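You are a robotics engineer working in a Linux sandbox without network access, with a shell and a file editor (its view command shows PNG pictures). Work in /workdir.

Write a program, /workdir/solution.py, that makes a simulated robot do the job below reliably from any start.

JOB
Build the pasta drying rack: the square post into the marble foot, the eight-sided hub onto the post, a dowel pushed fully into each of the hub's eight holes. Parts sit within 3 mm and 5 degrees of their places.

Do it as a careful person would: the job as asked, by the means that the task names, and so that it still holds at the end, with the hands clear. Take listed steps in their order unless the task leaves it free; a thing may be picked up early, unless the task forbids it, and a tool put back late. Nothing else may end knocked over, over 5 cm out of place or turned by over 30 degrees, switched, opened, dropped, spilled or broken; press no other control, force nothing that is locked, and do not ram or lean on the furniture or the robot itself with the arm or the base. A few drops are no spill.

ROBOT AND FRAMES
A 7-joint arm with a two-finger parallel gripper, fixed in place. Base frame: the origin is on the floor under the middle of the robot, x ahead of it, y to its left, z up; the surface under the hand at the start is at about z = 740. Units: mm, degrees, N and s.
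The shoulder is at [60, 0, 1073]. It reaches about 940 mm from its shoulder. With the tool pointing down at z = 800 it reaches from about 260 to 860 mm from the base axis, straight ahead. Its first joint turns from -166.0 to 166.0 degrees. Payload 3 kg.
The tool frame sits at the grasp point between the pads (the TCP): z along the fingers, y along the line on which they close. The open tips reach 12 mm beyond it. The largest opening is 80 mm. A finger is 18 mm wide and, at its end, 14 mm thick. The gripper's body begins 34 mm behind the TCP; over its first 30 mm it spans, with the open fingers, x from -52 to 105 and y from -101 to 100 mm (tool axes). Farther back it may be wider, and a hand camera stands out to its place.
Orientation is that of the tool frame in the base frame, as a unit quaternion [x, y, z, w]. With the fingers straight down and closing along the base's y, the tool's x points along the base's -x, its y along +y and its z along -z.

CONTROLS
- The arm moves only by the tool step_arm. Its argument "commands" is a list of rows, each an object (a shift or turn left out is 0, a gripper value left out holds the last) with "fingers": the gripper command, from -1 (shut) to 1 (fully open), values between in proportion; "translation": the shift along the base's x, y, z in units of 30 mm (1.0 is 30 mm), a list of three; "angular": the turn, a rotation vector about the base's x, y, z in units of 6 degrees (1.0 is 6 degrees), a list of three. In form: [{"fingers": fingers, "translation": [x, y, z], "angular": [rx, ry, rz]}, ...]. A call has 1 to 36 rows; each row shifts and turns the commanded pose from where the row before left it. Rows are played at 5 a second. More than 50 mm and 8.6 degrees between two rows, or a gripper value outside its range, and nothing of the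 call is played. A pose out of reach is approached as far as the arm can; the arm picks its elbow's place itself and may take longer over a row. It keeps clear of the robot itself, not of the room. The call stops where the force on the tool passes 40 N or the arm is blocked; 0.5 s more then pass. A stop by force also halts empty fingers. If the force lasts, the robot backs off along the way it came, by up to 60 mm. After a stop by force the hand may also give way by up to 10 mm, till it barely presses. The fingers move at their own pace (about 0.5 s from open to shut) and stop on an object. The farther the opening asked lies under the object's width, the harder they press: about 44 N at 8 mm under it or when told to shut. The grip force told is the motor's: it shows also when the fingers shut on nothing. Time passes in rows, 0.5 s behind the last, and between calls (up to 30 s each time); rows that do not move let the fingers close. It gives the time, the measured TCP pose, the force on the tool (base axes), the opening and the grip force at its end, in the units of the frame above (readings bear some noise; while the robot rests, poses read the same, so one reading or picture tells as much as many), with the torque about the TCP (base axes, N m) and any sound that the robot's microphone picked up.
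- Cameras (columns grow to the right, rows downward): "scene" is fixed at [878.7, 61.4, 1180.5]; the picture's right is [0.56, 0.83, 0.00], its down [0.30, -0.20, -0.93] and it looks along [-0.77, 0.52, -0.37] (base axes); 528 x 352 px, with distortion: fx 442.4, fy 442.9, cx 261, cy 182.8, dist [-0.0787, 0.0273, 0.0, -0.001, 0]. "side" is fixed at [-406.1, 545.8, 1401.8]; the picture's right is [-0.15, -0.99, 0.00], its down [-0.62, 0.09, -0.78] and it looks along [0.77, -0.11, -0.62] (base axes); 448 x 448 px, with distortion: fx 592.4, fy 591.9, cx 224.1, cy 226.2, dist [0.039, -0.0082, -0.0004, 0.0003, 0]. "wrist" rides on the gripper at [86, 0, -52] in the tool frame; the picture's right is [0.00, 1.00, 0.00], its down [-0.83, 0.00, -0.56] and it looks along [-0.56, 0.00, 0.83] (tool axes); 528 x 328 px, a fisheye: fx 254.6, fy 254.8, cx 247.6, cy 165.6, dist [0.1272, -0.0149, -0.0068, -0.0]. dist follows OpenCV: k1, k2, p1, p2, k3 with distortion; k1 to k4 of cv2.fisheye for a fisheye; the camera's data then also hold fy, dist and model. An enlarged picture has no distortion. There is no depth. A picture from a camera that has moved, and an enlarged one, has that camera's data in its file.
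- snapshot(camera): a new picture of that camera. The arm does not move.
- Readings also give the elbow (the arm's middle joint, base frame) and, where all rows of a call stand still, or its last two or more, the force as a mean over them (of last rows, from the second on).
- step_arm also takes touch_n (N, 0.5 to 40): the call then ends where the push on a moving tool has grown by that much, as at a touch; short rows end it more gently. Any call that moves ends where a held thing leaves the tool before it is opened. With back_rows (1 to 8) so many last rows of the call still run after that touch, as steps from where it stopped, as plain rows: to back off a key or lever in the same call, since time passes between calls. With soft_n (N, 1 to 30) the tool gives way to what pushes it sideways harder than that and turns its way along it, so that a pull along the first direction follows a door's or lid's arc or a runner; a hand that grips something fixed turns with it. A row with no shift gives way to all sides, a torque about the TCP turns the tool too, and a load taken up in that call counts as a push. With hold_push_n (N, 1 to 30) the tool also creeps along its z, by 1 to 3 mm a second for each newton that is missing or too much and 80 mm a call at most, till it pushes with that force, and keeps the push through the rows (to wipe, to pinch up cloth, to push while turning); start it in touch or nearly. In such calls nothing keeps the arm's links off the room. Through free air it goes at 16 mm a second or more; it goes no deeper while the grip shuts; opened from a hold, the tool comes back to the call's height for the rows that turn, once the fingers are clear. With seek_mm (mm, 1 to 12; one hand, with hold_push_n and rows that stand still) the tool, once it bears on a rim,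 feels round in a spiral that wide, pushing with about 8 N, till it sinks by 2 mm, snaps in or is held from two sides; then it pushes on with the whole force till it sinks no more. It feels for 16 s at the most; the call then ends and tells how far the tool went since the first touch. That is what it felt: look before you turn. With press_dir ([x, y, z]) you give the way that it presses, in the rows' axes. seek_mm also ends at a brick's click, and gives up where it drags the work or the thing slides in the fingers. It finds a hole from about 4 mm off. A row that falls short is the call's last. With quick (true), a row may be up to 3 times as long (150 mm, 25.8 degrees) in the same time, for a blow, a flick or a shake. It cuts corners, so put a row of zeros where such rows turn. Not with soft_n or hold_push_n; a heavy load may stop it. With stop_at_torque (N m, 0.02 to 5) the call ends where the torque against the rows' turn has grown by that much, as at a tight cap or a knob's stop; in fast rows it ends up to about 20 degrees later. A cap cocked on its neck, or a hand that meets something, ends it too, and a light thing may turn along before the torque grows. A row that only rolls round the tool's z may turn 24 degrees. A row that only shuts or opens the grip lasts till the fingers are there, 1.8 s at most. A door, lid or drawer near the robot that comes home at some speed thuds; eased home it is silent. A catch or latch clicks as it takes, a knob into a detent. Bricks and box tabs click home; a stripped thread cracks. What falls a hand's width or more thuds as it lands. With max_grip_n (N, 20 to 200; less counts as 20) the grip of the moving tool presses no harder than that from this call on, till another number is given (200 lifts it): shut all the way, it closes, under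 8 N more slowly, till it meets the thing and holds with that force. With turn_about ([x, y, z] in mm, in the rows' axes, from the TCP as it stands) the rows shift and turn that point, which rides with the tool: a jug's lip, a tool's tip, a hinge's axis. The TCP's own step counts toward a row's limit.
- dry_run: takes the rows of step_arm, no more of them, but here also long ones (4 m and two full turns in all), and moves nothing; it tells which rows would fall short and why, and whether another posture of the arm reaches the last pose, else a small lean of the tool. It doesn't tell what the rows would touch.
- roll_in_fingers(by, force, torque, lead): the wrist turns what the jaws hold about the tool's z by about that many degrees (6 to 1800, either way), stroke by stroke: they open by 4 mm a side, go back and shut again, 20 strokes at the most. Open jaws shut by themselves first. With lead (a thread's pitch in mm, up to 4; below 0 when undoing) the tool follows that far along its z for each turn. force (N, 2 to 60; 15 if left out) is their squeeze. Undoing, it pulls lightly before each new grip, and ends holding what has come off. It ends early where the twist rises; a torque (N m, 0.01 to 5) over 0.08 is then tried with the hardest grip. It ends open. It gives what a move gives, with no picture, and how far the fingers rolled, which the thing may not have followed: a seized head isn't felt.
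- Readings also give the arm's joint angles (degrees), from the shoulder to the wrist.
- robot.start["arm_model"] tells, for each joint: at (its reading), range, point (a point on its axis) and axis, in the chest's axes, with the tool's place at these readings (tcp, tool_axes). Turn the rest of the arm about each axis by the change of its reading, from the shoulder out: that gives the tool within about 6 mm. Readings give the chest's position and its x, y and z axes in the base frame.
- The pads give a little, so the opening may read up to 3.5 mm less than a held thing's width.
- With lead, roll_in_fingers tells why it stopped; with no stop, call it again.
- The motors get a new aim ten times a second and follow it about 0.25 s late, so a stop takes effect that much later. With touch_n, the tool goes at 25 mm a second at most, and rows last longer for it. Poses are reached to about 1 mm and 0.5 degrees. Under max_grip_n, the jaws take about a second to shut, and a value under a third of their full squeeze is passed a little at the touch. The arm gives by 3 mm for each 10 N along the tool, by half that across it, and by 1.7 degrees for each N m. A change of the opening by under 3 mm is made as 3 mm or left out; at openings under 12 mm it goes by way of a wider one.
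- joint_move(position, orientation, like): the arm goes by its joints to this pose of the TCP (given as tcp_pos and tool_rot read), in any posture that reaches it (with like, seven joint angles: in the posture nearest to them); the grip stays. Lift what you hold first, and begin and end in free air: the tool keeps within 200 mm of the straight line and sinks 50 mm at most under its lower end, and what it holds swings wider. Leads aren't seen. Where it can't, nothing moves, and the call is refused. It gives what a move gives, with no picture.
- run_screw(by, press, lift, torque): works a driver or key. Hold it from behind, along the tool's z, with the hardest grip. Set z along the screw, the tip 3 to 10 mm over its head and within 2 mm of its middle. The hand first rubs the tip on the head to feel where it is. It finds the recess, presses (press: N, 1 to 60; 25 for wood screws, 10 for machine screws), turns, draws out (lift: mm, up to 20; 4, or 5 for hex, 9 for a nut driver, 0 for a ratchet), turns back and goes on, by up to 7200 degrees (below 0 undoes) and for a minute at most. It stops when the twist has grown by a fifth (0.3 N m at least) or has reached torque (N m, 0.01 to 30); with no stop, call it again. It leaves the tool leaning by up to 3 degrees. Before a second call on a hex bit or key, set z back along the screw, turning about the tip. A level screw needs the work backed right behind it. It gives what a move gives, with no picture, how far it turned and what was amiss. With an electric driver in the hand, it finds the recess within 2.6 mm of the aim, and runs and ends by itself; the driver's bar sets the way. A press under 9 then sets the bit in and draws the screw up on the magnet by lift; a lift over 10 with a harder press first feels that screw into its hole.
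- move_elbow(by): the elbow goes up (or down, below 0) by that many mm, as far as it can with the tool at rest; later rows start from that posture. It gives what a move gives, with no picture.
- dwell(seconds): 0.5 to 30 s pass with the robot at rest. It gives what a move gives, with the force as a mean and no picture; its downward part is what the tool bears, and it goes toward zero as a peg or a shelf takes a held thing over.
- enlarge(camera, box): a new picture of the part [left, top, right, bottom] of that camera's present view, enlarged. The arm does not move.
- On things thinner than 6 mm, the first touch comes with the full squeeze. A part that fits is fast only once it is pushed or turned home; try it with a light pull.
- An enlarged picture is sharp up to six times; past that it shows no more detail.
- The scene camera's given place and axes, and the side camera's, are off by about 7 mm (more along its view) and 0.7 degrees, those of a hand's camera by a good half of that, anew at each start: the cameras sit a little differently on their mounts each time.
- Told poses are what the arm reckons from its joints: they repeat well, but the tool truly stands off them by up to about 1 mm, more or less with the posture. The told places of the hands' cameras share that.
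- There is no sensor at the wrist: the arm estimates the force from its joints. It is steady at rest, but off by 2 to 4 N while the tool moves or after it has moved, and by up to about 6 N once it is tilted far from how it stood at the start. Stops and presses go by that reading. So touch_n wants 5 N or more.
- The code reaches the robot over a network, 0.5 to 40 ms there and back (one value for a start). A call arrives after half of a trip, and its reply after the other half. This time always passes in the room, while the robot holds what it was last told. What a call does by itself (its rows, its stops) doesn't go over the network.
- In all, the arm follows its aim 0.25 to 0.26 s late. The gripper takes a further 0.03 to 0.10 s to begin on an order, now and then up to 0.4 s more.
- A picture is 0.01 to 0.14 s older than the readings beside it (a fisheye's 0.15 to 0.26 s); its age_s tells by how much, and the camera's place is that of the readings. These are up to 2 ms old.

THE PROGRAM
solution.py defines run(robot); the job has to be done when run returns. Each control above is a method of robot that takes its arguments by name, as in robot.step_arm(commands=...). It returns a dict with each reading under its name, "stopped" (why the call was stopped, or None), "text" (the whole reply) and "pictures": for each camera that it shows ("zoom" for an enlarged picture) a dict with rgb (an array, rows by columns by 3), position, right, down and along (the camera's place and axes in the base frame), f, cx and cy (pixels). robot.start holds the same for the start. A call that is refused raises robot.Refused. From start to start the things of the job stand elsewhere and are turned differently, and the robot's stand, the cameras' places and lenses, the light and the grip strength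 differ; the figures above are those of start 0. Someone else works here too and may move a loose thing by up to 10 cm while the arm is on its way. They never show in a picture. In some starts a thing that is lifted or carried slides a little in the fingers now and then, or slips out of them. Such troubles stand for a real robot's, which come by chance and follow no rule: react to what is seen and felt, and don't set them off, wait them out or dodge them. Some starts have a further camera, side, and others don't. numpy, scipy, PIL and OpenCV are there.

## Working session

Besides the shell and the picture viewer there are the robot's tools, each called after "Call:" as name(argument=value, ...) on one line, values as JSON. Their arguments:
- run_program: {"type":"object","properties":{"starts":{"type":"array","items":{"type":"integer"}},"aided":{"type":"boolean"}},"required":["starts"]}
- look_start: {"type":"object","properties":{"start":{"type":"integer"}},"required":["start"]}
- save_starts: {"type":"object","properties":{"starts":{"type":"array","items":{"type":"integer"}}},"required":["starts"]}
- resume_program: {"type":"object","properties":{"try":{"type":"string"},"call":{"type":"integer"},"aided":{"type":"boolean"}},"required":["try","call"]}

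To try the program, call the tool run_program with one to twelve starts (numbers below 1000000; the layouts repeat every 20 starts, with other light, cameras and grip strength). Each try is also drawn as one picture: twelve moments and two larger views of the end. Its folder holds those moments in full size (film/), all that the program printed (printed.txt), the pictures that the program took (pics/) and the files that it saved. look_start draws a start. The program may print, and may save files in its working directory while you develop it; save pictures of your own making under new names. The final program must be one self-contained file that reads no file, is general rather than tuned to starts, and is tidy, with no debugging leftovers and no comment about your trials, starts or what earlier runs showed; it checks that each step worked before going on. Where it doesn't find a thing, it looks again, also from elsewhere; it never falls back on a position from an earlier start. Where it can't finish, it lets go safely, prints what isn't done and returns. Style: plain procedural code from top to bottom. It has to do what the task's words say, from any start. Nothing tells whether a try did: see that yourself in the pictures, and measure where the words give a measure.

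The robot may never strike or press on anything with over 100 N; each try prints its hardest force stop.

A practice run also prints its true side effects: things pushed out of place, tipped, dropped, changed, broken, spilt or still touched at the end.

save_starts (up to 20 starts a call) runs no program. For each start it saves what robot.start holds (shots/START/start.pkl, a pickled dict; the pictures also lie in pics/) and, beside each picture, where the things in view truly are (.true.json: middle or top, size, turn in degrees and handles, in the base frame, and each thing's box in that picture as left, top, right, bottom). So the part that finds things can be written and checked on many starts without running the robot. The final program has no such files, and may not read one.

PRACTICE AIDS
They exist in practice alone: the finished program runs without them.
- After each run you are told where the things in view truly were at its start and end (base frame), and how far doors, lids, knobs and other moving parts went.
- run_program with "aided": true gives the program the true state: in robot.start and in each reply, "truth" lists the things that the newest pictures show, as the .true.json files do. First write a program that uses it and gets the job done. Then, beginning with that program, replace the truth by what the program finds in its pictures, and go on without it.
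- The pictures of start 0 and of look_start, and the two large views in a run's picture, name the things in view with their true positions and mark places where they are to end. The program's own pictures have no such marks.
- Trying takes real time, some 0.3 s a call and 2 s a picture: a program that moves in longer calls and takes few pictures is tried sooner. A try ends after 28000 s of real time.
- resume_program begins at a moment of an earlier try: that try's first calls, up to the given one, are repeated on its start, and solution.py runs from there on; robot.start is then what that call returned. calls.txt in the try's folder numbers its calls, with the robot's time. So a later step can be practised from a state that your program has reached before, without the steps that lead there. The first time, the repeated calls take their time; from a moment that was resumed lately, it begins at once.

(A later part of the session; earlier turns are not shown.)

Call:
run_program(starts=[117,118,119,120,121,122,123,124,125,126,127,128])

```text
start 117: the program ran to its end; ended at 951 s after 756 calls; force stops 0; side effects: none; picture: runs/042_start117/film.png
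truly, at the start (base frame, mm): marble foot middle [320.0, 555.0, 767.0], turned -51.0 degrees; square post middle [491.0, 653.0, 752.0], turned -53.0 degrees; eight-sided hub middle [163.0, 501.0, 779.0], turned 135.0 degrees; dowel middle [388.0, 329.0, 758.0], turned 42.0 degrees; dowel middle [413.0, 352.0, 758.0], turned 42.0 degrees; dowel middle [438.0, 374.0, 758.0], turned 42.0 degrees; dowel middle [464.0, 397.0, 758.0], turned 42.0 degrees; dowel middle [489.0, 420.0, 758.0], turned 42.0 degrees; dowel middle [514.0, 443.0, 758.0], turned 42.0 degrees; dowel middle [540.0, 465.0, 758.0], turned 42.0 degrees; dowel middle [565.0, 488.0, 758.0], turned 42.0 degrees; dowel rest middle [477.0, 409.0, 749.0], turned -48.0 degrees; whey pan middle [580.0, 255.0, 751.0], turned 45.0 degrees; brown mailer right inner wall middle [167.0, 660.0, 741.0], turned to 0.0 degrees (shut 90.0, open 0.0); brown mailer right wall top middle [144.0, 682.0, 741.0], turned to 0.0 degrees (shut 90.0, open 0.0); brown mailer right outer wall middle [121.0, 705.0, 741.0], turned to -0.0 degrees (shut 90.0, open 0.0)
truly, at the end (base frame, mm): marble foot middle [320.0, 556.0, 767.0], turned -51.0 degrees; square post middle [320.0, 556.0, 866.0], turned 129.0 degrees; eight-sided hub middle [320.0, 556.0, 997.0], turned 129.0 degrees; dowel middle [383.0, 480.0, 995.0], turned -156.0 degrees; dowel middle [311.0, 458.0, 995.0], turned 9.0 degrees; dowel middle [418.0, 546.0, 995.0], turned 99.0 degrees; dowel middle [396.0, 618.0, 995.0], turned 131.0 degrees; dowel middle [244.0, 493.0, 996.0], turned -30.0 degrees; dowel middle [329.0, 654.0, 996.0], turned -162.0 degrees; dowel middle [223.0, 567.0, 995.0], turned 71.0 degrees; dowel middle [258.0, 632.0, 995.0], turned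 -125.0 degrees; dowel rest middle [480.0, 413.0, 749.0], turned -48.0 degrees
truly, parts that move: brown mailer right inner wall turns from 90 (shut) to 0 (open) degrees: 0 at the start, 0 to 0 on the way, 0 at the end; brown mailer right wall top turns from 90 (shut) to 0 (open) degrees: 0 at the start, 0 to 0 on the way, 0 at the end; brown mailer right outer wall turns from 90 (shut) to 0 (open) degrees: -0 at the start, -0 to -0 on the way, -0 at the end; brown mailer right front ear turns from 90 (shut) to 0 (open) degrees: -0 at the start, -0 to -0 on the way, -0 at the end; brown mailer right back ear turns from 90 (shut) to 0 (open) degrees: 0 at the start, 0 to 0 on the way, 0 at the end; brown mailer right lid wing turns from 90 (shut) to 0 (open) degrees: 0 at the start, 0 to 0 on the way, 0 at the end
Trouble: the dowel slipped out of the fingers.
Trouble: the hand met something on its way to the dowel.
Trouble: the dowel slipped out of the fingers.
The rack is built.

start 118: the program ran to its end; ended at 812 s after 552 calls; force stops 0; side effects: none; picture: runs/042_start118/film.png
truly, at the start (base frame, mm): marble foot middle [353.0, 679.0, 767.0], turned -50.0 degrees; square post middle [487.0, 716.0, 752.0], turned -41.0 degrees; eight-sided hub middle [278.0, 511.0, 779.0], turned -154.0 degrees; dowel middle [386.0, 392.0, 758.0], turned 53.0 degrees; dowel middle [406.0, 419.0, 758.0], turned 53.0 degrees; dowel middle [427.0, 446.0, 758.0], turned 53.0 degrees; dowel middle [447.0, 473.0, 758.0], turned 53.0 degrees; dowel middle [467.0, 501.0, 758.0], turned 53.0 degrees; dowel middle [488.0, 528.0, 758.0], turned 53.0 degrees; dowel middle [508.0, 555.0, 758.0], turned 53.0 degrees; dowel middle [529.0, 582.0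, 758.0], turned 53.0 degrees; brown mailer right front ear middle [55.0, 719.0, 741.0], turned to -0.0 degrees (shut 90.0, open 0.0)
truly, at the end (base frame, mm): marble foot middle [353.0, 680.0, 767.0], turned -49.0 degrees; square post middle [353.0, 680.0, 866.0], turned 131.0 degrees; eight-sided hub middle [353.0, 680.0, 997.0], turned -139.0 degrees; dowel middle [345.0, 582.0, 996.0], turned 16.0 degrees; dowel middle [417.0, 605.0, 995.0], turned 55.0 degrees; dowel middle [451.0, 672.0, 996.0], turned 91.0 degrees; dowel middle [279.0, 616.0, 995.0], turned -33.0 degrees; dowel middle [428.0, 744.0, 995.0], turned 135.0 degrees; dowel middle [360.0, 778.0, 995.0], turned -17.0 degrees; dowel middle [255.0, 688.0, 996.0], turned -76.0 degrees; dowel middle [289.0, 754.0, 996.0], turned 22.0 degrees; dowel rest middle [455.0, 484.0, 749.0], turned -37.0 degrees
truly, parts that move: brown mailer right front ear turns from 90 (shut) to 0 (open) degrees: -0 at the start, -0 to -0 on the way, -0 at the end; brown mailer right inner wall turns from 90 (shut) to 0 (open) degrees: 0 at the start, 0 to 0 on the way, 0 at the end; brown mailer right wall top turns from 90 (shut) to 0 (open) degrees: 0 at the start, 0 to 0 on the way, 0 at the end; brown mailer right outer wall turns from 90 (shut) to 0 (open) degrees: -0 at the start, -0 to -0 on the way, -0 at the end; brown mailer right back ear turns from 90 (shut) to 0 (open) degrees: 0 at the start, 0 to 0 on the way, 0 at the end; brown mailer right lid wing turns from 90 (shut) to 0 (open) degrees: 0 at the start, 0 to 0 on the way, 0 at the end
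The rack is built.

start 119: the program ran to its end; ended at 768 s after 492 calls; force stops 0; side effects: none; picture: runs/042_start119/film.png
truly, at the start (base frame, mm): marble foot middle [413.0, 609.0, 767.0], turned 132.0 degrees; square post middle [579.0, 642.0, 752.0], turned -40.0 degrees; eight-sided hub middle [310.0, 465.0, 779.0], turned -130.0 degrees; dowel middle [408.0, 332.0, 758.0], turned 42.0 degrees; dowel middle [434.0, 355.0, 758.0], turned 42.0 degrees; dowel middle [459.0, 377.0, 758.0], turned 42.0 degrees; dowel middle [484.0, 400.0, 758.0], turned 42.0 degrees; dowel middle [510.0, 423.0, 758.0], turned 42.0 degrees; dowel middle [535.0, 445.0, 758.0], turned 42.0 degrees; dowel middle [560.0, 468.0, 758.0], turned 42.0 degrees; dowel middle [586.0, 491.0, 758.0], turned 42.0 degrees; dowel rest middle [498.0, 412.0, 749.0], turned -48.0 degrees; whey pan middle [651.0, 255.0, 751.0], turned 45.0 degrees; curd mould middle [721.0, 113.0, 773.0], turned 45.0 degrees
truly, at the end (base frame, mm): marble foot middle [413.0, 609.0, 767.0], turned 132.0 degrees; square post middle [413.0, 609.0, 866.0], turned 42.0 degrees; eight-sided hub middle [413.0, 609.0, 997.0], turned -138.0 degrees; dowel middle [407.0, 511.0, 996.0], turned 20.0 degrees; dowel middle [478.0, 535.0, 995.0], turned 58.0 degrees; dowel middle [339.0, 544.0, 995.0], turned -33.0 degrees; dowel middle [511.0, 603.0, 996.0], turned 92.0 degrees; dowel middle [486.0, 673.0, 996.0], turned 137.0 degrees; dowel middle [315.0, 615.0, 995.0], turned -80.0 degrees; dowel middle [418.0, 707.0, 995.0], turned -166.0 degrees; dowel middle [347.0, 682.0, 995.0], turned -122.0 degrees; dowel rest middle [495.0, 410.0, 749.0], turned -48.0 degrees
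truly, parts that move: brown mailer right inner wall turns from 90 (shut) to 0 (open) degrees: 0 at the start, 0 to 0 on the way, 0 at the end; brown mailer right wall top turns from 90 (shut) to 0 (open) degrees: 0 at the start, 0 to 0 on the way, 0 at the end; brown mailer right front ear turns from 90 (shut) to 0 (open) degrees: -0 at the start, -0 to -0 on the way, -0 at the end; brown mailer right outer wall turns from 90 (shut) to 0 (open) degrees: -0 at the start, -0 to -0 on the way, -0 at the end; brown mailer right back ear turns from 90 (shut) to 0 (open) degrees: 0 at the start, 0 to 0 on the way, 0 at the end; brown mailer right lid wing turns from 90 (shut) to 0 (open) degrees: 0 at the start, 0 to 0 on the way, 0 at the end
The rack is built.

start 120: the program ran to its end; ended at 918 s after 642 calls; force stops 0; side effects: none; picture: runs/042_start120/film.png
truly, at the start (base frame, mm): marble foot middle [235.0, 616.0, 767.0], turned -130.0 degrees; square post middle [430.0, 653.0, 752.0], turned -49.0 degrees; eight-sided hub middle [97.0, 537.0, 779.0], turned 43.0 degrees; dowel middle [260.0, 375.0, 758.0], turned 38.0 degrees; dowel middle [287.0, 395.0, 758.0], turned 38.0 degrees; dowel middle [313.0, 416.0, 758.0], turned 38.0 degrees; dowel middle [340.0, 437.0, 758.0], turned 38.0 degrees; dowel middle [367.0, 458.0, 758.0], turned 38.0 degrees; dowel middle [394.0, 478.0, 758.0], turned 38.0 degrees; dowel middle [421.0, 499.0, 758.0], turned 38.0 degrees; dowel middle [448.0, 520.0, 758.0], turned 38.0 degrees; brown mailer right front ear middle [-50.0, 684.0, 741.0], turned to -0.0 degrees (shut 90.0, open 0.0); brown mailer right inner wall middle [61.0, 695.0, 741.0], turned to 0.0 degrees (shut 90.0, open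 0.0); brown mailer right wall top middle [38.0, 717.0, 741.0], turned to 0.0 degrees (shut 90.0, open 0.0); brown mailer right outer wall middle [16.0, 740.0, 741.0], turned to -0.0 degrees (shut 90.0, open 0.0); dowel rest middle [354.0, 448.0, 749.0], turned -52.0 degrees
truly, at the end (base frame, mm): marble foot middle [235.0, 617.0, 767.0], turned -129.0 degrees; square post middle [235.0, 617.0, 866.0], turned 141.0 degrees; eight-sided hub middle [235.0, 617.0, 997.0], turned 51.0 degrees; dowel middle [312.0, 556.0, 995.0], turned 68.0 degrees; dowel middle [173.0, 541.0, 995.0], turned -24.0 degrees; dowel middle [333.0, 628.0, 995.0], turned 110.0 degrees; dowel middle [296.0, 694.0, 996.0], turned 147.0 degrees; dowel middle [246.0, 520.0, 995.0], turned 24.0 degrees; dowel middle [138.0, 607.0, 995.0], turned -67.0 degrees; dowel middle [224.0, 715.0, 996.0], turned -15.0 degrees; dowel middle [159.0, 678.0, 996.0], turned -111.0 degrees; dowel rest middle [355.0, 448.0, 749.0], turned -53.0 degrees
truly, parts that move: brown mailer right front ear turns from 90 (shut) to 0 (open) degrees: -0 at the start, -0 to -0 on the way, -0 at the end; brown mailer right inner wall turns from 90 (shut) to 0 (open) degrees: 0 at the start, 0 to 0 on the way, 0 at the end; brown mailer right wall top turns from 90 (shut) to 0 (open) degrees: 0 at the start, 0 to 0 on the way, 0 at the end; brown mailer right outer wall turns from 90 (shut) to 0 (open) degrees: -0 at the start, -0 to -0 on the way, -0 at the end; brown mailer right back ear turns from 90 (shut) to 0 (open) degrees: 0 at the start, 0 to 0 on the way, 0 at the end; brown mailer right lid wing turns from 90 (shut) to 0 (open) degrees: 0 at the start, 0 to 0 on the way, 0 at the end
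Trouble: the fingers didn't get hold of the hub.
Trouble: the dowel isn't where it was.
The rack is built.

start 121: the program ran to its end; ended at 885 s after 671 calls; force stops 0; side effects: none; picture: runs/042_start121/film.png
truly, at the start (base frame, mm): marble foot middle [455.0, 578.0, 767.0], turned -48.0 degrees; square post middle [573.0, 650.0, 752.0], turned -47.0 degrees; eight-sided hub middle [300.0, 498.0, 779.0], turned -73.0 degrees; dowel middle [463.0, 301.0, 758.0], turned 39.0 degrees; dowel middle [489.0, 323.0, 758.0], turned 39.0 degrees; dowel middle [516.0, 344.0, 758.0], turned 39.0 degrees; dowel middle [542.0, 365.0, 758.0], turned 39.0 degrees; dowel middle [569.0, 386.0, 758.0], turned 39.0 degrees; dowel middle [596.0, 408.0, 758.0], turned 39.0 degrees; dowel middle [622.0, 429.0, 758.0], turned 39.0 degrees; dowel middle [649.0, 450.0, 758.0], turned 39.0 degrees; brown mailer right front ear middle [162.0, 613.0, 741.0], turned to -0.0 degrees (shut 90.0, open 0.0); brown mailer front wall middle [75.0, 698.0, 741.0], turned to 0.0 degrees (shut 90.0, open 0.0); brown mailer right inner wall middle [273.0, 624.0, 741.0], turned to 0.0 degrees (shut 90.0, open 0.0); brown mailer right wall top middle [250.0, 647.0, 741.0], turned to 0.0 degrees (shut 90.0, open 0.0)
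truly, at the end (base frame, mm): marble foot middle [453.0, 569.0, 767.0], turned -47.0 degrees; square post middle [453.0, 569.0, 866.0], turned 133.0 degrees; eight-sided hub middle [453.0, 569.0, 997.0], turned -47.0 degrees; dowel middle [526.0, 635.0, 995.0], turned 147.0 degrees; dowel middle [450.0, 470.0, 995.0], turned 13.0 degrees; dowel middle [520.0, 496.0, 995.0], turned 57.0 degrees; dowel middle [552.0, 565.0, 996.0], turned 93.0 degrees; dowel middle [355.0, 573.0, 995.0], turned -80.0 degrees; dowel middle [381.0, 503.0, 995.0], turned -34.0 degrees; dowel middle [495.0, 733.0, 746.0], turned -165.0 degrees; dowel middle [386.0, 640.0, 995.0], turned -125.0 degrees
truly, parts that move: brown mailer right front ear turns from 90 (shut) to 0 (open) degrees: -0 at the start, -0 to -0 on the way, -0 at the end; brown mailer front wall turns from 90 (shut) to 0 (open) degrees: 0 at the start, 0 to 0 on the way, 0 at the end; brown mailer right inner wall turns from 90 (shut) to 0 (open) degrees: 0 at the start, 0 to 0 on the way, 0 at the end; brown mailer right wall top turns from 90 (shut) to 0 (open) degrees: 0 at the start, 0 to 0 on the way, 0 at the end; brown mailer right outer wall turns from 90 (shut) to 0 (open) degrees: -0 at the start, -0 to -0 on the way, -0 at the end; brown mailer right back ear turns from 90 (shut) to 0 (open) degrees: 0 at the start, 0 to 0 on the way, 0 at the end; brown mailer right lid wing turns from 90 (shut) to 0 (open) degrees: 0 at the start, 0 to 0 on the way, 0 at the end
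Trouble: the dowel slipped out of the fingers.
Trouble: no dowel can be gripped so as to reach an empty hole.
Trouble: no dowel can be gripped so as to reach an empty hole.
Trouble: no dowel can be gripped so as to reach an empty hole.
Trouble: no dowel can be gripped so as to reach an empty hole.
Trouble: no dowel can be gripped so as to reach an empty hole.
Trouble: no dowel can be gripped so as to reach an empty hole.
Not done: no dowel in 1 of the holes; what is built couldn't be checked at the end.

start 122: the program ran to its end; ended at 864 s after 577 calls; force stops 0; side effects: none; picture: runs/042_start122/film.png
truly, at the start (base frame, mm): marble foot middle [277.0, 652.0, 767.0], turned 37.0 degrees; square post middle [382.0, 741.0, 752.0], turned -46.0 degrees; eight-sided hub middle [103.0, 591.0, 779.0], turned 20.0 degrees; dowel middle [286.0, 365.0, 758.0], turned 45.0 degrees; dowel middle [311.0, 389.0, 758.0], turned 45.0 degrees; dowel middle [335.0, 413.0, 758.0], turned 45.0 degrees; dowel middle [359.0, 437.0, 758.0], turned 45.0 degrees; dowel middle [383.0, 461.0, 758.0], turned 45.0 degrees; dowel middle [407.0, 485.0, 758.0], turned 45.0 degrees; dowel middle [431.0, 509.0, 758.0], turned 45.0 degrees; dowel middle [455.0, 533.0, 758.0], turned 45.0 degrees; brown mailer right front ear middle [-15.0, 719.0, 741.0], turned to -0.0 degrees (shut 90.0, open 0.0); brown mailer right inner wall middle [96.0, 730.0, 741.0], turned to 0.0 degrees (shut 90.0, open 0.0)
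truly, at the end (base frame, mm): marble foot middle [277.0, 652.0, 767.0], turned 37.0 degrees; square post middle [277.0, 652.0, 866.0], turned 127.0 degrees; eight-sided hub middle [277.0, 652.0, 997.0], turned 36.0 degrees; dowel middle [262.0, 555.0, 996.0], turned 16.0 degrees; dowel middle [336.0, 573.0, 995.0], turned 53.0 degrees; dowel middle [374.0, 637.0, 995.0], turned 98.0 degrees; dowel middle [198.0, 594.0, 995.0], turned -39.0 degrees; dowel middle [357.0, 709.0, 995.0], turned 130.0 degrees; dowel middle [292.0, 749.0, 995.0], turned -173.0 degrees; dowel middle [180.0, 667.0, 995.0], turned -83.0 degrees; dowel middle [219.0, 730.0, 996.0], turned 17.0 degrees; dowel rest middle [368.0, 447.0, 749.0], turned -44.0 degrees; whey pan middle [509.0, 325.0, 751.0], turned 45.0 degrees
truly, parts that move: brown mailer right front ear turns from 90 (shut) to 0 (open) degrees: -0 at the start, -0 to -0 on the way, -0 at the end; brown mailer right inner wall turns from 90 (shut) to 0 (open) degrees: 0 at the start, 0 to 0 on the way, 0 at the end; brown mailer right wall top turns from 90 (shut) to 0 (open) degrees: 0 at the start, 0 to 0 on the way, 0 at the end; brown mailer right outer wall turns from 90 (shut) to 0 (open) degrees: -0 at the start, -0 to -0 on the way, -0 at the end; brown mailer right back ear turns from 90 (shut) to 0 (open) degrees: 0 at the start, 0 to 0 on the way, 0 at the end; brown mailer right lid wing turns from 90 (shut) to 0 (open) degrees: 0 at the start, 0 to 0 on the way, 0 at the end
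The rack is built.

start 123: the program ran to its end; ended at 810 s after 564 calls; force stops 0; side effects: none; picture: runs/042_start123/film.png
truly, at the start (base frame, mm): marble foot middle [260.0, 627.0, 767.0], turned -54.0 degrees; square post middle [423.0, 699.0, 752.0], turned -38.0 degrees; eight-sided hub middle [214.0, 457.0, 779.0], turned 139.0 degrees; dowel middle [314.0, 346.0, 758.0], turned 48.0 degrees; dowel middle [337.0, 371.0, 758.0], turned 48.0 degrees; dowel middle [360.0, 397.0, 758.0], turned 48.0 degrees; dowel middle [383.0, 422.0, 758.0], turned 48.0 degrees; dowel middle [406.0, 447.0, 758.0], turned 48.0 degrees; dowel middle [429.0, 472.0, 758.0], turned 48.0 degrees; dowel middle [452.0, 497.0, 758.0], turned 48.0 degrees; dowel middle [475.0, 522.0, 758.0], turned 48.0 degrees; dowel rest middle [395.0, 435.0, 749.0], turned -42.0 degrees; whey pan middle [544.0, 290.0, 751.0], turned 45.0 degrees
truly, at the end (base frame, mm): marble foot middle [260.0, 627.0, 767.0], turned -54.0 degrees; square post middle [260.0, 627.0, 866.0], turned 36.0 degrees; eight-sided hub middle [260.0, 627.0, 997.0], turned 126.0 degrees; dowel middle [318.0, 547.0, 995.0], turned 48.0 degrees; dowel middle [245.0, 530.0, 995.0], turned 7.0 degrees; dowel middle [357.0, 612.0, 995.0], turned 98.0 degrees; dowel middle [181.0, 569.0, 995.0], turned -37.0 degrees; dowel middle [339.0, 685.0, 996.0], turned 132.0 degrees; dowel middle [275.0, 724.0, 995.0], turned -171.0 degrees; dowel middle [163.0, 641.0, 995.0], turned -85.0 degrees; dowel middle [202.0, 706.0, 996.0], turned -125.0 degrees; dowel rest middle [394.0, 433.0, 749.0], turned -42.0 degrees
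truly, parts that move: brown mailer right inner wall turns from 90 (shut) to 0 (open) degrees: 0 at the start, 0 to 0 on the way, 0 at the end; brown mailer right wall top turns from 90 (shut) to 0 (open) degrees: 0 at the start, 0 to 0 on the way, 0 at the end; brown mailer right outer wall turns from 90 (shut) to 0 (open) degrees: -0 at the start, -0 to -0 on the way, -0 at the end; brown mailer right back ear turns from 90 (shut) to 0 (open) degrees: 0 at the start, 0 to 0 on the way, 0 at the end; brown mailer right front ear turns from 90 (shut) to 0 (open) degrees: -0 at the start, -0 to -0 on the way, -0 at the end; brown mailer right lid wing turns from 90 (shut) to 0 (open) degrees: 0 at the start, 0 to 0 on the way, 0 at the end; brown mailer front wall turns from 90 (shut) to 0 (open) degrees: 0 at the start, 0 to 0 on the way, 0 at the end
The rack is built.

start 124: the program ran to its end; ended at 940 s after 674 calls; force stops 0; side effects: none; picture: runs/042_start124/film.png
truly, at the start (base frame, mm): marble foot middle [303.0, 599.0, 767.0], turned -31.0 degrees; square post middle [501.0, 587.0, 752.0], turned -40.0 degrees; eight-sided hub middle [252.0, 417.0, 779.0], turned -48.0 degrees; dowel middle [370.0, 290.0, 758.0], turned 45.0 degrees; dowel middle [394.0, 314.0, 758.0], turned 45.0 degrees; dowel middle [418.0, 338.0, 758.0], turned 45.0 degrees; dowel middle [442.0, 363.0, 758.0], turned 45.0 degrees; dowel middle [466.0, 387.0, 758.0], turned 45.0 degrees; dowel middle [490.0, 411.0, 758.0], turned 45.0 degrees; dowel middle [514.0, 435.0, 758.0], turned 45.0 degrees; dowel middle [538.0, 459.0, 758.0], turned 45.0 degrees; brown mailer right front ear middle [56.0, 648.0, 741.0], turned to -0.0 degrees (shut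 90.0, open 0.0); brown mailer right inner wall middle [167.0, 660.0, 741.0], turned to 0.0 degrees (shut 90.0, open 0.0); brown mailer right wall top middle [145.0, 682.0, 741.0], turned to 0.0 degrees (shut 90.0, open 0.0); brown mailer right outer wall middle [122.0, 705.0, 741.0], turned to -0.0 degrees (shut 90.0, open 0.0); dowel rest middle [455.0, 375.0, 749.0], turned -45.0 degrees
truly, at the end (base frame, mm): marble foot middle [303.0, 599.0, 767.0], turned -31.0 degrees; square post middle [303.0, 599.0, 866.0], turned 149.0 degrees; eight-sided hub middle [303.0, 599.0, 997.0], turned -31.0 degrees; dowel middle [328.0, 504.0, 996.0], turned 34.0 degrees; dowel middle [388.0, 549.0, 995.0], turned 63.0 degrees; dowel middle [253.0, 515.0, 995.0], turned -18.0 degrees; dowel middle [398.0, 624.0, 995.0], turned 122.0 degrees; dowel middle [354.0, 683.0, 995.0], turned 165.0 degrees; dowel middle [208.0, 575.0, 995.0], turned -63.0 degrees; dowel middle [278.0, 694.0, 995.0], turned -153.0 degrees; dowel middle [219.0, 650.0, 995.0], turned -107.0 degrees; dowel rest middle [452.0, 372.0, 749.0], turned -45.0 degrees
truly, parts that move: brown mailer right front ear turns from 90 (shut) to 0 (open) degrees: -0 at the start, -0 to -0 on the way, -0 at the end; brown mailer right inner wall turns from 90 (shut) to 0 (open) degrees: 0 at the start, 0 to 0 on the way, 0 at the end; brown mailer right wall top turns from 90 (shut) to 0 (open) degrees: 0 at the start, 0 to 0 on the way, 0 at the end; brown mailer right outer wall turns from 90 (shut) to 0 (open) degrees: -0 at the start, -0 to -0 on the way, -0 at the end; brown mailer right back ear turns from 90 (shut) to 0 (open) degrees: 0 at the start, 0 to 0 on the way, 0 at the end; brown mailer right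 lid wing turns from 90 (shut) to 0 (open) degrees: 0 at the start, 0 to 0 on the way, 0 at the end; brown mailer front wall turns from 90 (shut) to 0 (open) degrees: 0 at the start, 0 to 0 on the way, 0 at the end
Trouble: the dowel slipped out of the fingers.
The rack is built.

start 125: the program ran to its end; ended at 850 s after 581 calls; force stops 0; side effects: none; picture: runs/042_start125/film.png
truly, at the start (base frame, mm): marble foot middle [269.0, 630.0, 767.0], turned -46.0 degrees; square post middle [410.0, 722.0, 752.0], turned -43.0 degrees; eight-sided hub middle [247.0, 443.0, 779.0], turned 138.0 degrees; dowel middle [371.0, 337.0, 758.0], turned 49.0 degrees; dowel middle [393.0, 362.0, 758.0], turned 49.0 degrees; dowel middle [416.0, 388.0, 758.0], turned 49.0 degrees; dowel middle [438.0, 414.0, 758.0], turned 49.0 degrees; dowel middle [460.0, 440.0, 758.0], turned 49.0 degrees; dowel middle [482.0, 465.0, 758.0], turned 49.0 degrees; dowel middle [504.0, 491.0, 758.0], turned 49.0 degrees; dowel middle [526.0, 517.0, 758.0], turned 49.0 degrees; whey pan middle [544.0, 290.0, 751.0], turned 45.0 degrees; curd mould middle [615.0, 149.0, 773.0], turned 45.0 degrees; dowel rest middle [449.0, 427.0, 749.0], turned -41.0 degrees; follower disc middle [700.0, 234.0, 754.0], turned 45.0 degrees
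truly, at the end (base frame, mm): marble foot middle [268.0, 630.0, 767.0], turned -46.0 degrees; square post middle [269.0, 630.0, 866.0], turned 44.0 degrees; eight-sided hub middle [268.0, 630.0, 997.0], turned 134.0 degrees; dowel middle [337.0, 559.0, 995.0], turned 58.0 degrees; dowel middle [266.0, 532.0, 995.0], turned 11.0 degrees; dowel middle [367.0, 629.0, 995.0], turned 104.0 degrees; dowel middle [197.0, 562.0, 995.0], turned -32.0 degrees; dowel middle [340.0, 698.0, 996.0], turned 138.0 degrees; dowel middle [270.0, 728.0, 995.0], turned -168.0 degrees; dowel middle [170.0, 632.0, 995.0], turned -78.0 degrees; dowel middle [201.0, 701.0, 996.0], turned -115.0 degrees; dowel rest middle [449.0, 427.0, 749.0], turned -41.0 degrees
truly, parts that move: brown mailer right inner wall turns from 90 (shut) to 0 (open) degrees: 0 at the start, 0 to 0 on the way, 0 at the end; brown mailer right wall top turns from 90 (shut) to 0 (open) degrees: 0 at the start, 0 to 0 on the way, 0 at the end; brown mailer right outer wall turns from 90 (shut) to 0 (open) degrees: -0 at the start, -0 to -0 on the way, -0 at the end; brown mailer right back ear turns from 90 (shut) to 0 (open) degrees: 0 at the start, 0 to 0 on the way, 0 at the end; brown mailer right front ear turns from 90 (shut) to 0 (open) degrees: -0 at the start, -0 to -0 on the way, -0 at the end; brown mailer right lid wing turns from 90 (shut) to 0 (open) degrees: 0 at the start, 0 to 0 on the way, 0 at the end; brown mailer front wall turns from 90 (shut) to 0 (open) degrees: 0 at the start, 0 to 0 on the way, 0 at the end
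The rack is built.

start 126: the program ran to its end; ended at 890 s after 651 calls; force stops 0; side effects: none; picture: runs/042_start126/film.png
truly, at the start (base frame, mm): marble foot middle [370.0, 541.0, 767.0], turned -50.0 degrees; square post middle [541.0, 615.0, 752.0], turned -50.0 degrees; eight-sided hub middle [217.0, 461.0, 779.0], turned -98.0 degrees; dowel middle [394.0, 262.0, 758.0], turned 47.0 degrees; dowel middle [417.0, 286.0, 758.0], turned 47.0 degrees; dowel middle [440.0, 311.0, 758.0], turned 47.0 degrees; dowel middle [463.0, 336.0, 758.0], turned 47.0 degrees; dowel middle [486.0, 361.0, 758.0], turned 47.0 degrees; dowel middle [510.0, 386.0, 758.0], turned 47.0 degrees; dowel middle [533.0, 411.0, 758.0], turned 47.0 degrees; dowel middle [556.0, 436.0, 758.0], turned 47.0 degrees; whey pan middle [615.0, 219.0, 751.0], turned 45.0 degrees; curd mould middle [686.0, 78.0, 773.0], turned 45.0 degrees; dowel rest middle [475.0, 349.0, 749.0], turned -43.0 degrees
truly, at the end (base frame, mm): marble foot middle [370.0, 541.0, 767.0], turned -50.0 degrees; square post middle [370.0, 541.0, 866.0], turned 130.0 degrees; eight-sided hub middle [370.0, 541.0, 997.0], turned -140.0 degrees; dowel middle [361.0, 443.0, 996.0], turned 48.0 degrees; dowel middle [433.0, 466.0, 995.0], turned 51.0 degrees; dowel middle [468.0, 533.0, 995.0], turned 102.0 degrees; dowel middle [294.0, 479.0, 995.0], turned -38.0 degrees; dowel middle [445.0, 604.0, 995.0], turned 146.0 degrees; dowel middle [379.0, 639.0, 995.0], turned -170.0 degrees; dowel middle [272.0, 550.0, 995.0], turned -79.0 degrees; dowel middle [307.0, 616.0, 995.0], turned -125.0 degrees; dowel rest middle [475.0, 349.0, 749.0], turned -43.0 degrees
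truly, parts that move: brown mailer right inner wall turns from 90 (shut) to 0 (open) degrees: 0 at the start, 0 to 0 on the way, 0 at the end; brown mailer right wall top turns from 90 (shut) to 0 (open) degrees: 0 at the start, 0 to 0 on the way, 0 at the end; brown mailer right outer wall turns from 90 (shut) to 0 (open) degrees: -0 at the start, -0 to -0 on the way, -0 at the end; brown mailer right front ear turns from 90 (shut) to 0 (open) degrees: -0 at the start, -0 to -0 on the way, -0 at the end; brown mailer right back ear turns from 90 (shut) to 0 (open) degrees: 0 at the start, 0 to 0 on the way, 0 at the end; brown mailer right lid wing turns from 90 (shut) to 0 (open) degrees: 0 at the start, 0 to 0 on the way, 0 at the end
Trouble: the hub slipped out of the fingers.
The rack is built.

start 127: the program ran to its end; ended at 750 s after 489 calls; force stops 0; side effects: none; picture: runs/042_start127/film.png
truly, at the start (base frame, mm): marble foot middle [318.0, 624.0, 767.0], turned -51.0 degrees; square post middle [479.0, 656.0, 752.0], turned -47.0 degrees; eight-sided hub middle [207.0, 510.0, 779.0], turned -52.0 degrees; dowel middle [312.0, 362.0, 758.0], turned 37.0 degrees; dowel middle [339.0, 382.0, 758.0], turned 37.0 degrees; dowel middle [366.0, 403.0, 758.0], turned 37.0 degrees; dowel middle [394.0, 423.0, 758.0], turned 37.0 degrees; dowel middle [421.0, 444.0, 758.0], turned 37.0 degrees; dowel middle [448.0, 464.0, 758.0], turned 37.0 degrees; dowel middle [475.0, 485.0, 758.0], turned 37.0 degrees; dowel middle [502.0, 505.0, 758.0], turned 37.0 degrees; whey pan middle [544.0, 290.0, 751.0], turned 45.0 degrees; dowel rest middle [408.0, 434.0, 749.0], turned -53.0 degrees; curd mould middle [615.0, 149.0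, 773.0], turned 45.0 degrees; follower disc middle [700.0, 234.0, 754.0], turned 45.0 degrees
truly, at the end (base frame, mm): marble foot middle [318.0, 624.0, 767.0], turned -51.0 degrees; square post middle [318.0, 624.0, 866.0], turned 129.0 degrees; eight-sided hub middle [318.0, 624.0, 997.0], turned -51.0 degrees; dowel middle [308.0, 526.0, 996.0], turned 17.0 degrees; dowel middle [380.0, 548.0, 995.0], turned 54.0 degrees; dowel middle [416.0, 614.0, 995.0], turned 102.0 degrees; dowel middle [242.0, 563.0, 995.0], turned -37.0 degrees; dowel middle [395.0, 685.0, 995.0], turned 133.0 degrees; dowel middle [221.0, 634.0, 995.0], turned -81.0 degrees; dowel middle [329.0, 722.0, 996.0], turned -28.0 degrees; dowel middle [256.0, 700.0, 995.0], turned -124.0 degrees; dowel rest middle [406.0, 433.0, 749.0], turned -53.0 degrees
truly, parts that move: brown mailer right inner wall turns from 90 (shut) to 0 (open) degrees: 0 at the start, 0 to 0 on the way, 0 at the end; brown mailer right wall top turns from 90 (shut) to 0 (open) degrees: 0 at the start, 0 to 0 on the way, 0 at the end; brown mailer right outer wall turns from 90 (shut) to 0 (open) degrees: -0 at the start, -0 to -0 on the way, -0 at the end; brown mailer right back ear turns from 90 (shut) to 0 (open) degrees: 0 at the start, 0 to 0 on the way, 0 at the end; brown mailer right lid wing turns from 90 (shut) to 0 (open) degrees: 0 at the start, 0 to 0 on the way, 0 at the end; brown mailer right front ear turns from 90 (shut) to 0 (open) degrees: -0 at the start, -0 to -0 on the way, -0 at the end
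The rack is built.

start 128: the program ran to its end; ended at 967 s after 700 calls; force stops 0; side effects: none; picture: runs/042_start128/film.png
truly, at the start (base frame, mm): marble foot middle [324.0, 492.0, 767.0], turned -38.0 degrees; square post middle [474.0, 523.0, 752.0], turned -38.0 degrees; eight-sided hub middle [152.0, 403.0, 779.0], turned 20.0 degrees; dowel middle [350.0, 213.0, 758.0], turned 43.0 degrees; dowel middle [375.0, 236.0, 758.0], turned 43.0 degrees; dowel middle [399.0, 259.0, 758.0], turned 43.0 degrees; dowel middle [424.0, 283.0, 758.0], turned 43.0 degrees; dowel middle [449.0, 306.0, 758.0], turned 43.0 degrees; dowel middle [474.0, 329.0, 758.0], turned 43.0 degrees; dowel middle [498.0, 353.0, 758.0], turned 43.0 degrees; dowel middle [523.0, 376.0, 758.0], turned 43.0 degrees; dowel rest middle [437.0, 295.0, 749.0], turned -47.0 degrees; whey pan middle [544.0, 148.0, 751.0], turned 45.0 degrees; curd mould middle [615.0, 7.0, 773.0], turned 45.0 degrees
truly, at the end (base frame, mm): marble foot middle [324.0, 492.0, 767.0], turned -37.0 degrees; square post middle [324.0, 492.0, 866.0], turned 143.0 degrees; eight-sided hub middle [324.0, 493.0, 997.0], turned -37.0 degrees; dowel middle [338.0, 395.0, 996.0], turned 13.0 degrees; dowel middle [402.0, 434.0, 995.0], turned 67.0 degrees; dowel middle [264.0, 414.0, 995.0], turned -20.0 degrees; dowel middle [421.0, 507.0, 995.0], turned 114.0 degrees; dowel middle [382.0, 571.0, 995.0], turned 159.0 degrees; dowel middle [227.0, 479.0, 995.0], turned -67.0 degrees; dowel middle [310.0, 590.0, 995.0], turned -155.0 degrees; dowel middle [245.0, 551.0, 995.0], turned -109.0 degrees; dowel rest middle [437.0, 295.0, 749.0], turned -47.0 degrees
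truly, parts that move: brown mailer right inner wall turns from 90 (shut) to 0 (open) degrees: 0 at the start, 0 to 0 on the way, 0 at the end; brown mailer right wall top turns from 90 (shut) to 0 (open) degrees: 0 at the start, 0 to 0 on the way, 0 at the end; brown mailer right outer wall turns from 90 (shut) to 0 (open) degrees: -0 at the start, -0 to -0 on the way, -0 at the end; brown mailer right back ear turns from 90 (shut) to 0 (open) degrees: 0 at the start, 0 to 0 on the way, 0 at the end; brown mailer right lid wing turns from 90 (shut) to 0 (open) degrees: 0 at the start, 0 to 0 on the way, 0 at the end; brown mailer right front ear turns from 90 (shut) to 0 (open) degrees: -0 at the start, -0 to -0 on the way, -0 at the end
The rack is built.
```

```bash
cd /workdir; cp solution.py old/solution_042.py; rm -rf old/src_042; cp -r src old/src_042; cat > tmp/chk042.py <<'E'
import numpy as np
R={
117:((320,556,997,129),[(383,480,995),(311,458,995),(418,546,995),(396,618,995),(244,493,996),(329,654,996),(223,567,995),(258,632,995)]),
118:((353,680,997,-139),[(345,582,996),(417,605,995),(451,672,996),(279,616,995),(428,744,995),(360,778,995),(255,688,996),(289,754,996)]),
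119:((413,609,997,-138),[(407,511,996),(478,535,995),(339,544,995),(511,603,996),(486,673,996),(315,615,995),(418,707,995),(347,682,995)]),
120:((235,617,997,51),[(312,556,995),(173,541,995),(333,628,995),(296,694,996),(246,520,995),(138,607,995),(224,715,996),(159,678,996)]),
122:((277,652,997,36),[(262,555,996),(336,573,995),(374,637,995),(198,594,995),(357,709,995),(292,749,995),(180,667,995),(219,730,996)]),
123:((260,627,997,126),[(318,547,995),(245,530,995),(357,612,995),(181,569,995),(339,685,996),(275,724,995),(163,641,995),(202,706,996)]),
124:((303,599,997,-31),[(328,504,996),(388,549,995),(253,515,995),(398,624,995),(354,683,995),(208,575,995),(278,694,995),(219,650,995)]),
125:((268,630,997,134),[(337,559,995),(266,532,995),(367,629,995),(197,562,995),(340,698,996),(270,728,995),(170,632,995),(201,701,996)]),
126:((370,541,997,-140),[(361,443,996),(433,466,995),(468,533,995),(294,479,995),(445,604,995),(379,639,995),(272,550,995),(307,616,995)]),
127:((318,624,997,-51),[(308,526,996),(380,548,995),(416,614,995),(242,563,995),(395,685,995),(221,634,995),(329,722,996),(256,700,995)]),
128:((324,493,997,-37),[(338,395,996),(402,434,995),(264,414,995),(421,507,995),(382,571,995),(227,479,995),(310,590,995),(245,551,995)]),
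}
for s,(h,ds) in R.items():
    ds=np.array(ds,float); d=ds[:,:2]-h[:2]; r=np.hypot(*d.T); a=np.degrees(np.arctan2(d[:,1],d[:,0]))-h[3]
    k=np.round(a/45); da=a-45*k
    print(s,'holes',len(set(k%8)),'r %.1f..%.1f'%(r.min(),r.max()),'side',(r*np.radians(da)).round(1))
E
python3 tmp/chk042.py; tail -5 runs/042_start121/calls.txt | cut -c1-200; ls runs/042_start121/film runs/042_start121/pics | tail -30
```

```text
117 holes 8 r 97.6..98.7 side [ 1.1  1.3  0.3  0.4  1.1  1.3 -0.8  0.4]
118 holes 8 r 97.8..98.6 side [-1.1 -0.9 -1.1 -0.2 -0.9 -0.1 -1.1 -0.2]
119 holes 8 r 97.1..98.5 side [-0.9 -1.2 -1.2 -0.9 -1.3 -0.9  0.1  0.2]
120 holes 8 r 97.5..98.6 side [ 1.1 -0.4  0.7  1.1  0.8 -0.2  0.7  0.4]
122 holes 8 r 97.2..98.6 side [ 0.4  1.3  0.4  0.5 -0.9  0.4  0.4  1.1]
123 holes 8 r 98.0..98.8 side [-0.1  0.4  0.4  0.5  0.5  0.4  1.3  0.5]
124 holes 8 r 97.8..98.6 side [ 1.3  0.9  0.4  1.3 -0.5  0.3  1.3 -0.5]
125 holes 8 r 97.6..99.0 side [ 0.3 -0.3  0.7 -0.4 -1.1 -0.3 -0.3 -1.1]
126 holes 8 r 97.9..98.4 side [-0.4  0.1  0.6 -1.4  0.1 -0.4 -0.4  0.1]
127 holes 8 r 97.5..98.6 side [ 0.3  0.4  0.3 -0.4 -1.1  0.2 -0.7  0.4]
128 holes 8 r 97.2..99.2 side [ 0.2 -0.2 -0.4  0.4  0.6  0.4  0.4  1.2]
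666 878.8 s joint_move
667 880.9 s step_arm
668 880.9 s snapshot
669 881.4 s enlarge
670 885.1 s step_arm
707_zoom.json
707_zoom.png
708_zoom.json
708_zoom.png
709_zoom.json
709_zoom.png
710_zoom.json
710_zoom.png
712_zoom.json
712_zoom.png
713_zoom.json
713_zoom.png
714_zoom.json
714_zoom.png
715_zoom.json
715_zoom.png
716_zoom.json
716_zoom.png
717_zoom.json
717_zoom.png
718_zoom.json
718_zoom.png
719_zoom.json
719_zoom.png
720_zoom.json
720_zoom.png
724_wrist.json
724_wrist.png
725_zoom.json
725_zoom.png
```

View /workdir/runs/042_start121/film.png

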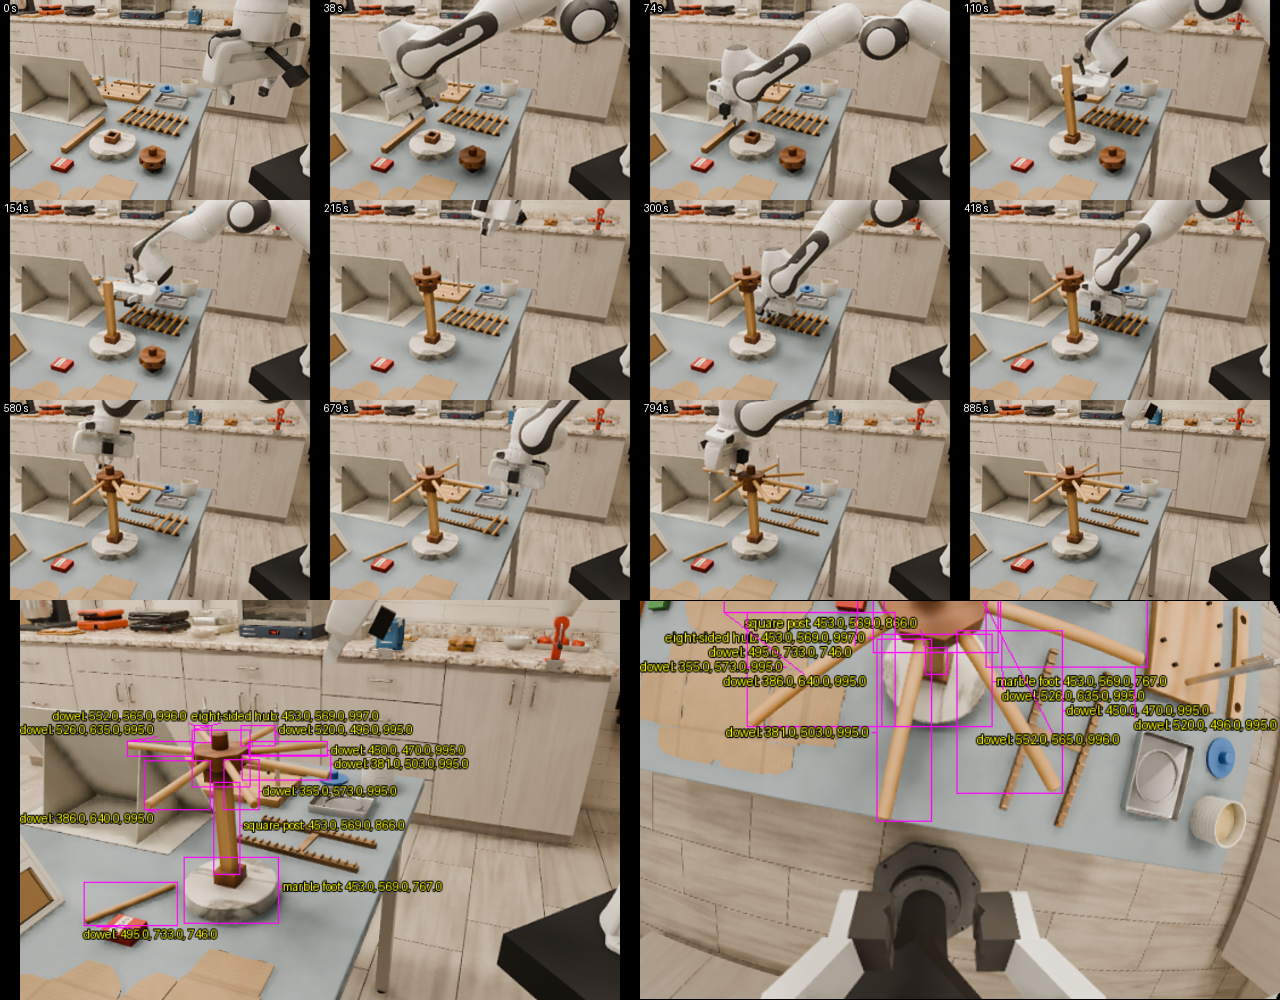

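```bash
cd /workdir && md5sum solution.py old/solution_042.py && wc -l solution.py && ls && ls drops.txt resume.txt 2>&1; cat runs/042_start121/printed.txt | tail -40
```

```text
371e9dabbfb018ec46a0b57dbc610353  solution.py
371e9dabbfb018ec46a0b57dbc610353  old/solution_042.py
2050 solution.py
__pycache__
base.py
dbg.py
drops_028.txt
drops_off.txt
ed.py
exp1.py
exp2.py
exp3.py
exp4.py
exp5.py
exp6.py
exp7.py
exp8.py
exp9.py
exph.py
expj.py
expk.py
expl.py
expm.py
feas.py
geo1.py
hand.py
lg.sh
lib.py
mk.sh
mont.py
off.py
old
pics
rect.py
runs
shots
solution.py
src
start0
t1.py
t10.py
t11.py
t12.py
t13.py
t14.py
t15.py
t16.py
t17.py
t18.py
t19.py
t2.py
t20.py
t21.py
t22.py
t23.py
t24.py
t25.py
t26.py
t27.py
t28.py
t29.py
t3.py
t30.py
t30p.py
t31.py
t32.py
t33.py
t34.py
t35.py
t36.py
t37.py
t38.py
t39.py
t4.py
t40.py
t41.py
t42.py
t43.py
t44.py
t45.py
t46.py
t47.py
t48.py
t49.py
t5.py
t50.py
t51.py
t6.py
t7.py
t8.py
t9.py
tab.py
tdet.py
tmp
ls: cannot access 'drops.txt': No such file or directory
ls: cannot access 'resume.txt': No such file or directory
Trouble: the dowel slipped out of the fingers.
Trouble: no dowel can be gripped so as to reach an empty hole.
Trouble: no dowel can be gripped so as to reach an empty hole.
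Trouble: no dowel can be gripped so as to reach an empty hole.
Trouble: no dowel can be gripped so as to reach an empty hole.
Trouble: no dowel can be gripped so as to reach an empty hole.
Trouble: no dowel can be gripped so as to reach an empty hole.
Not done: no dowel in 1 of the holes; what is built couldn't be checked at the end.
```

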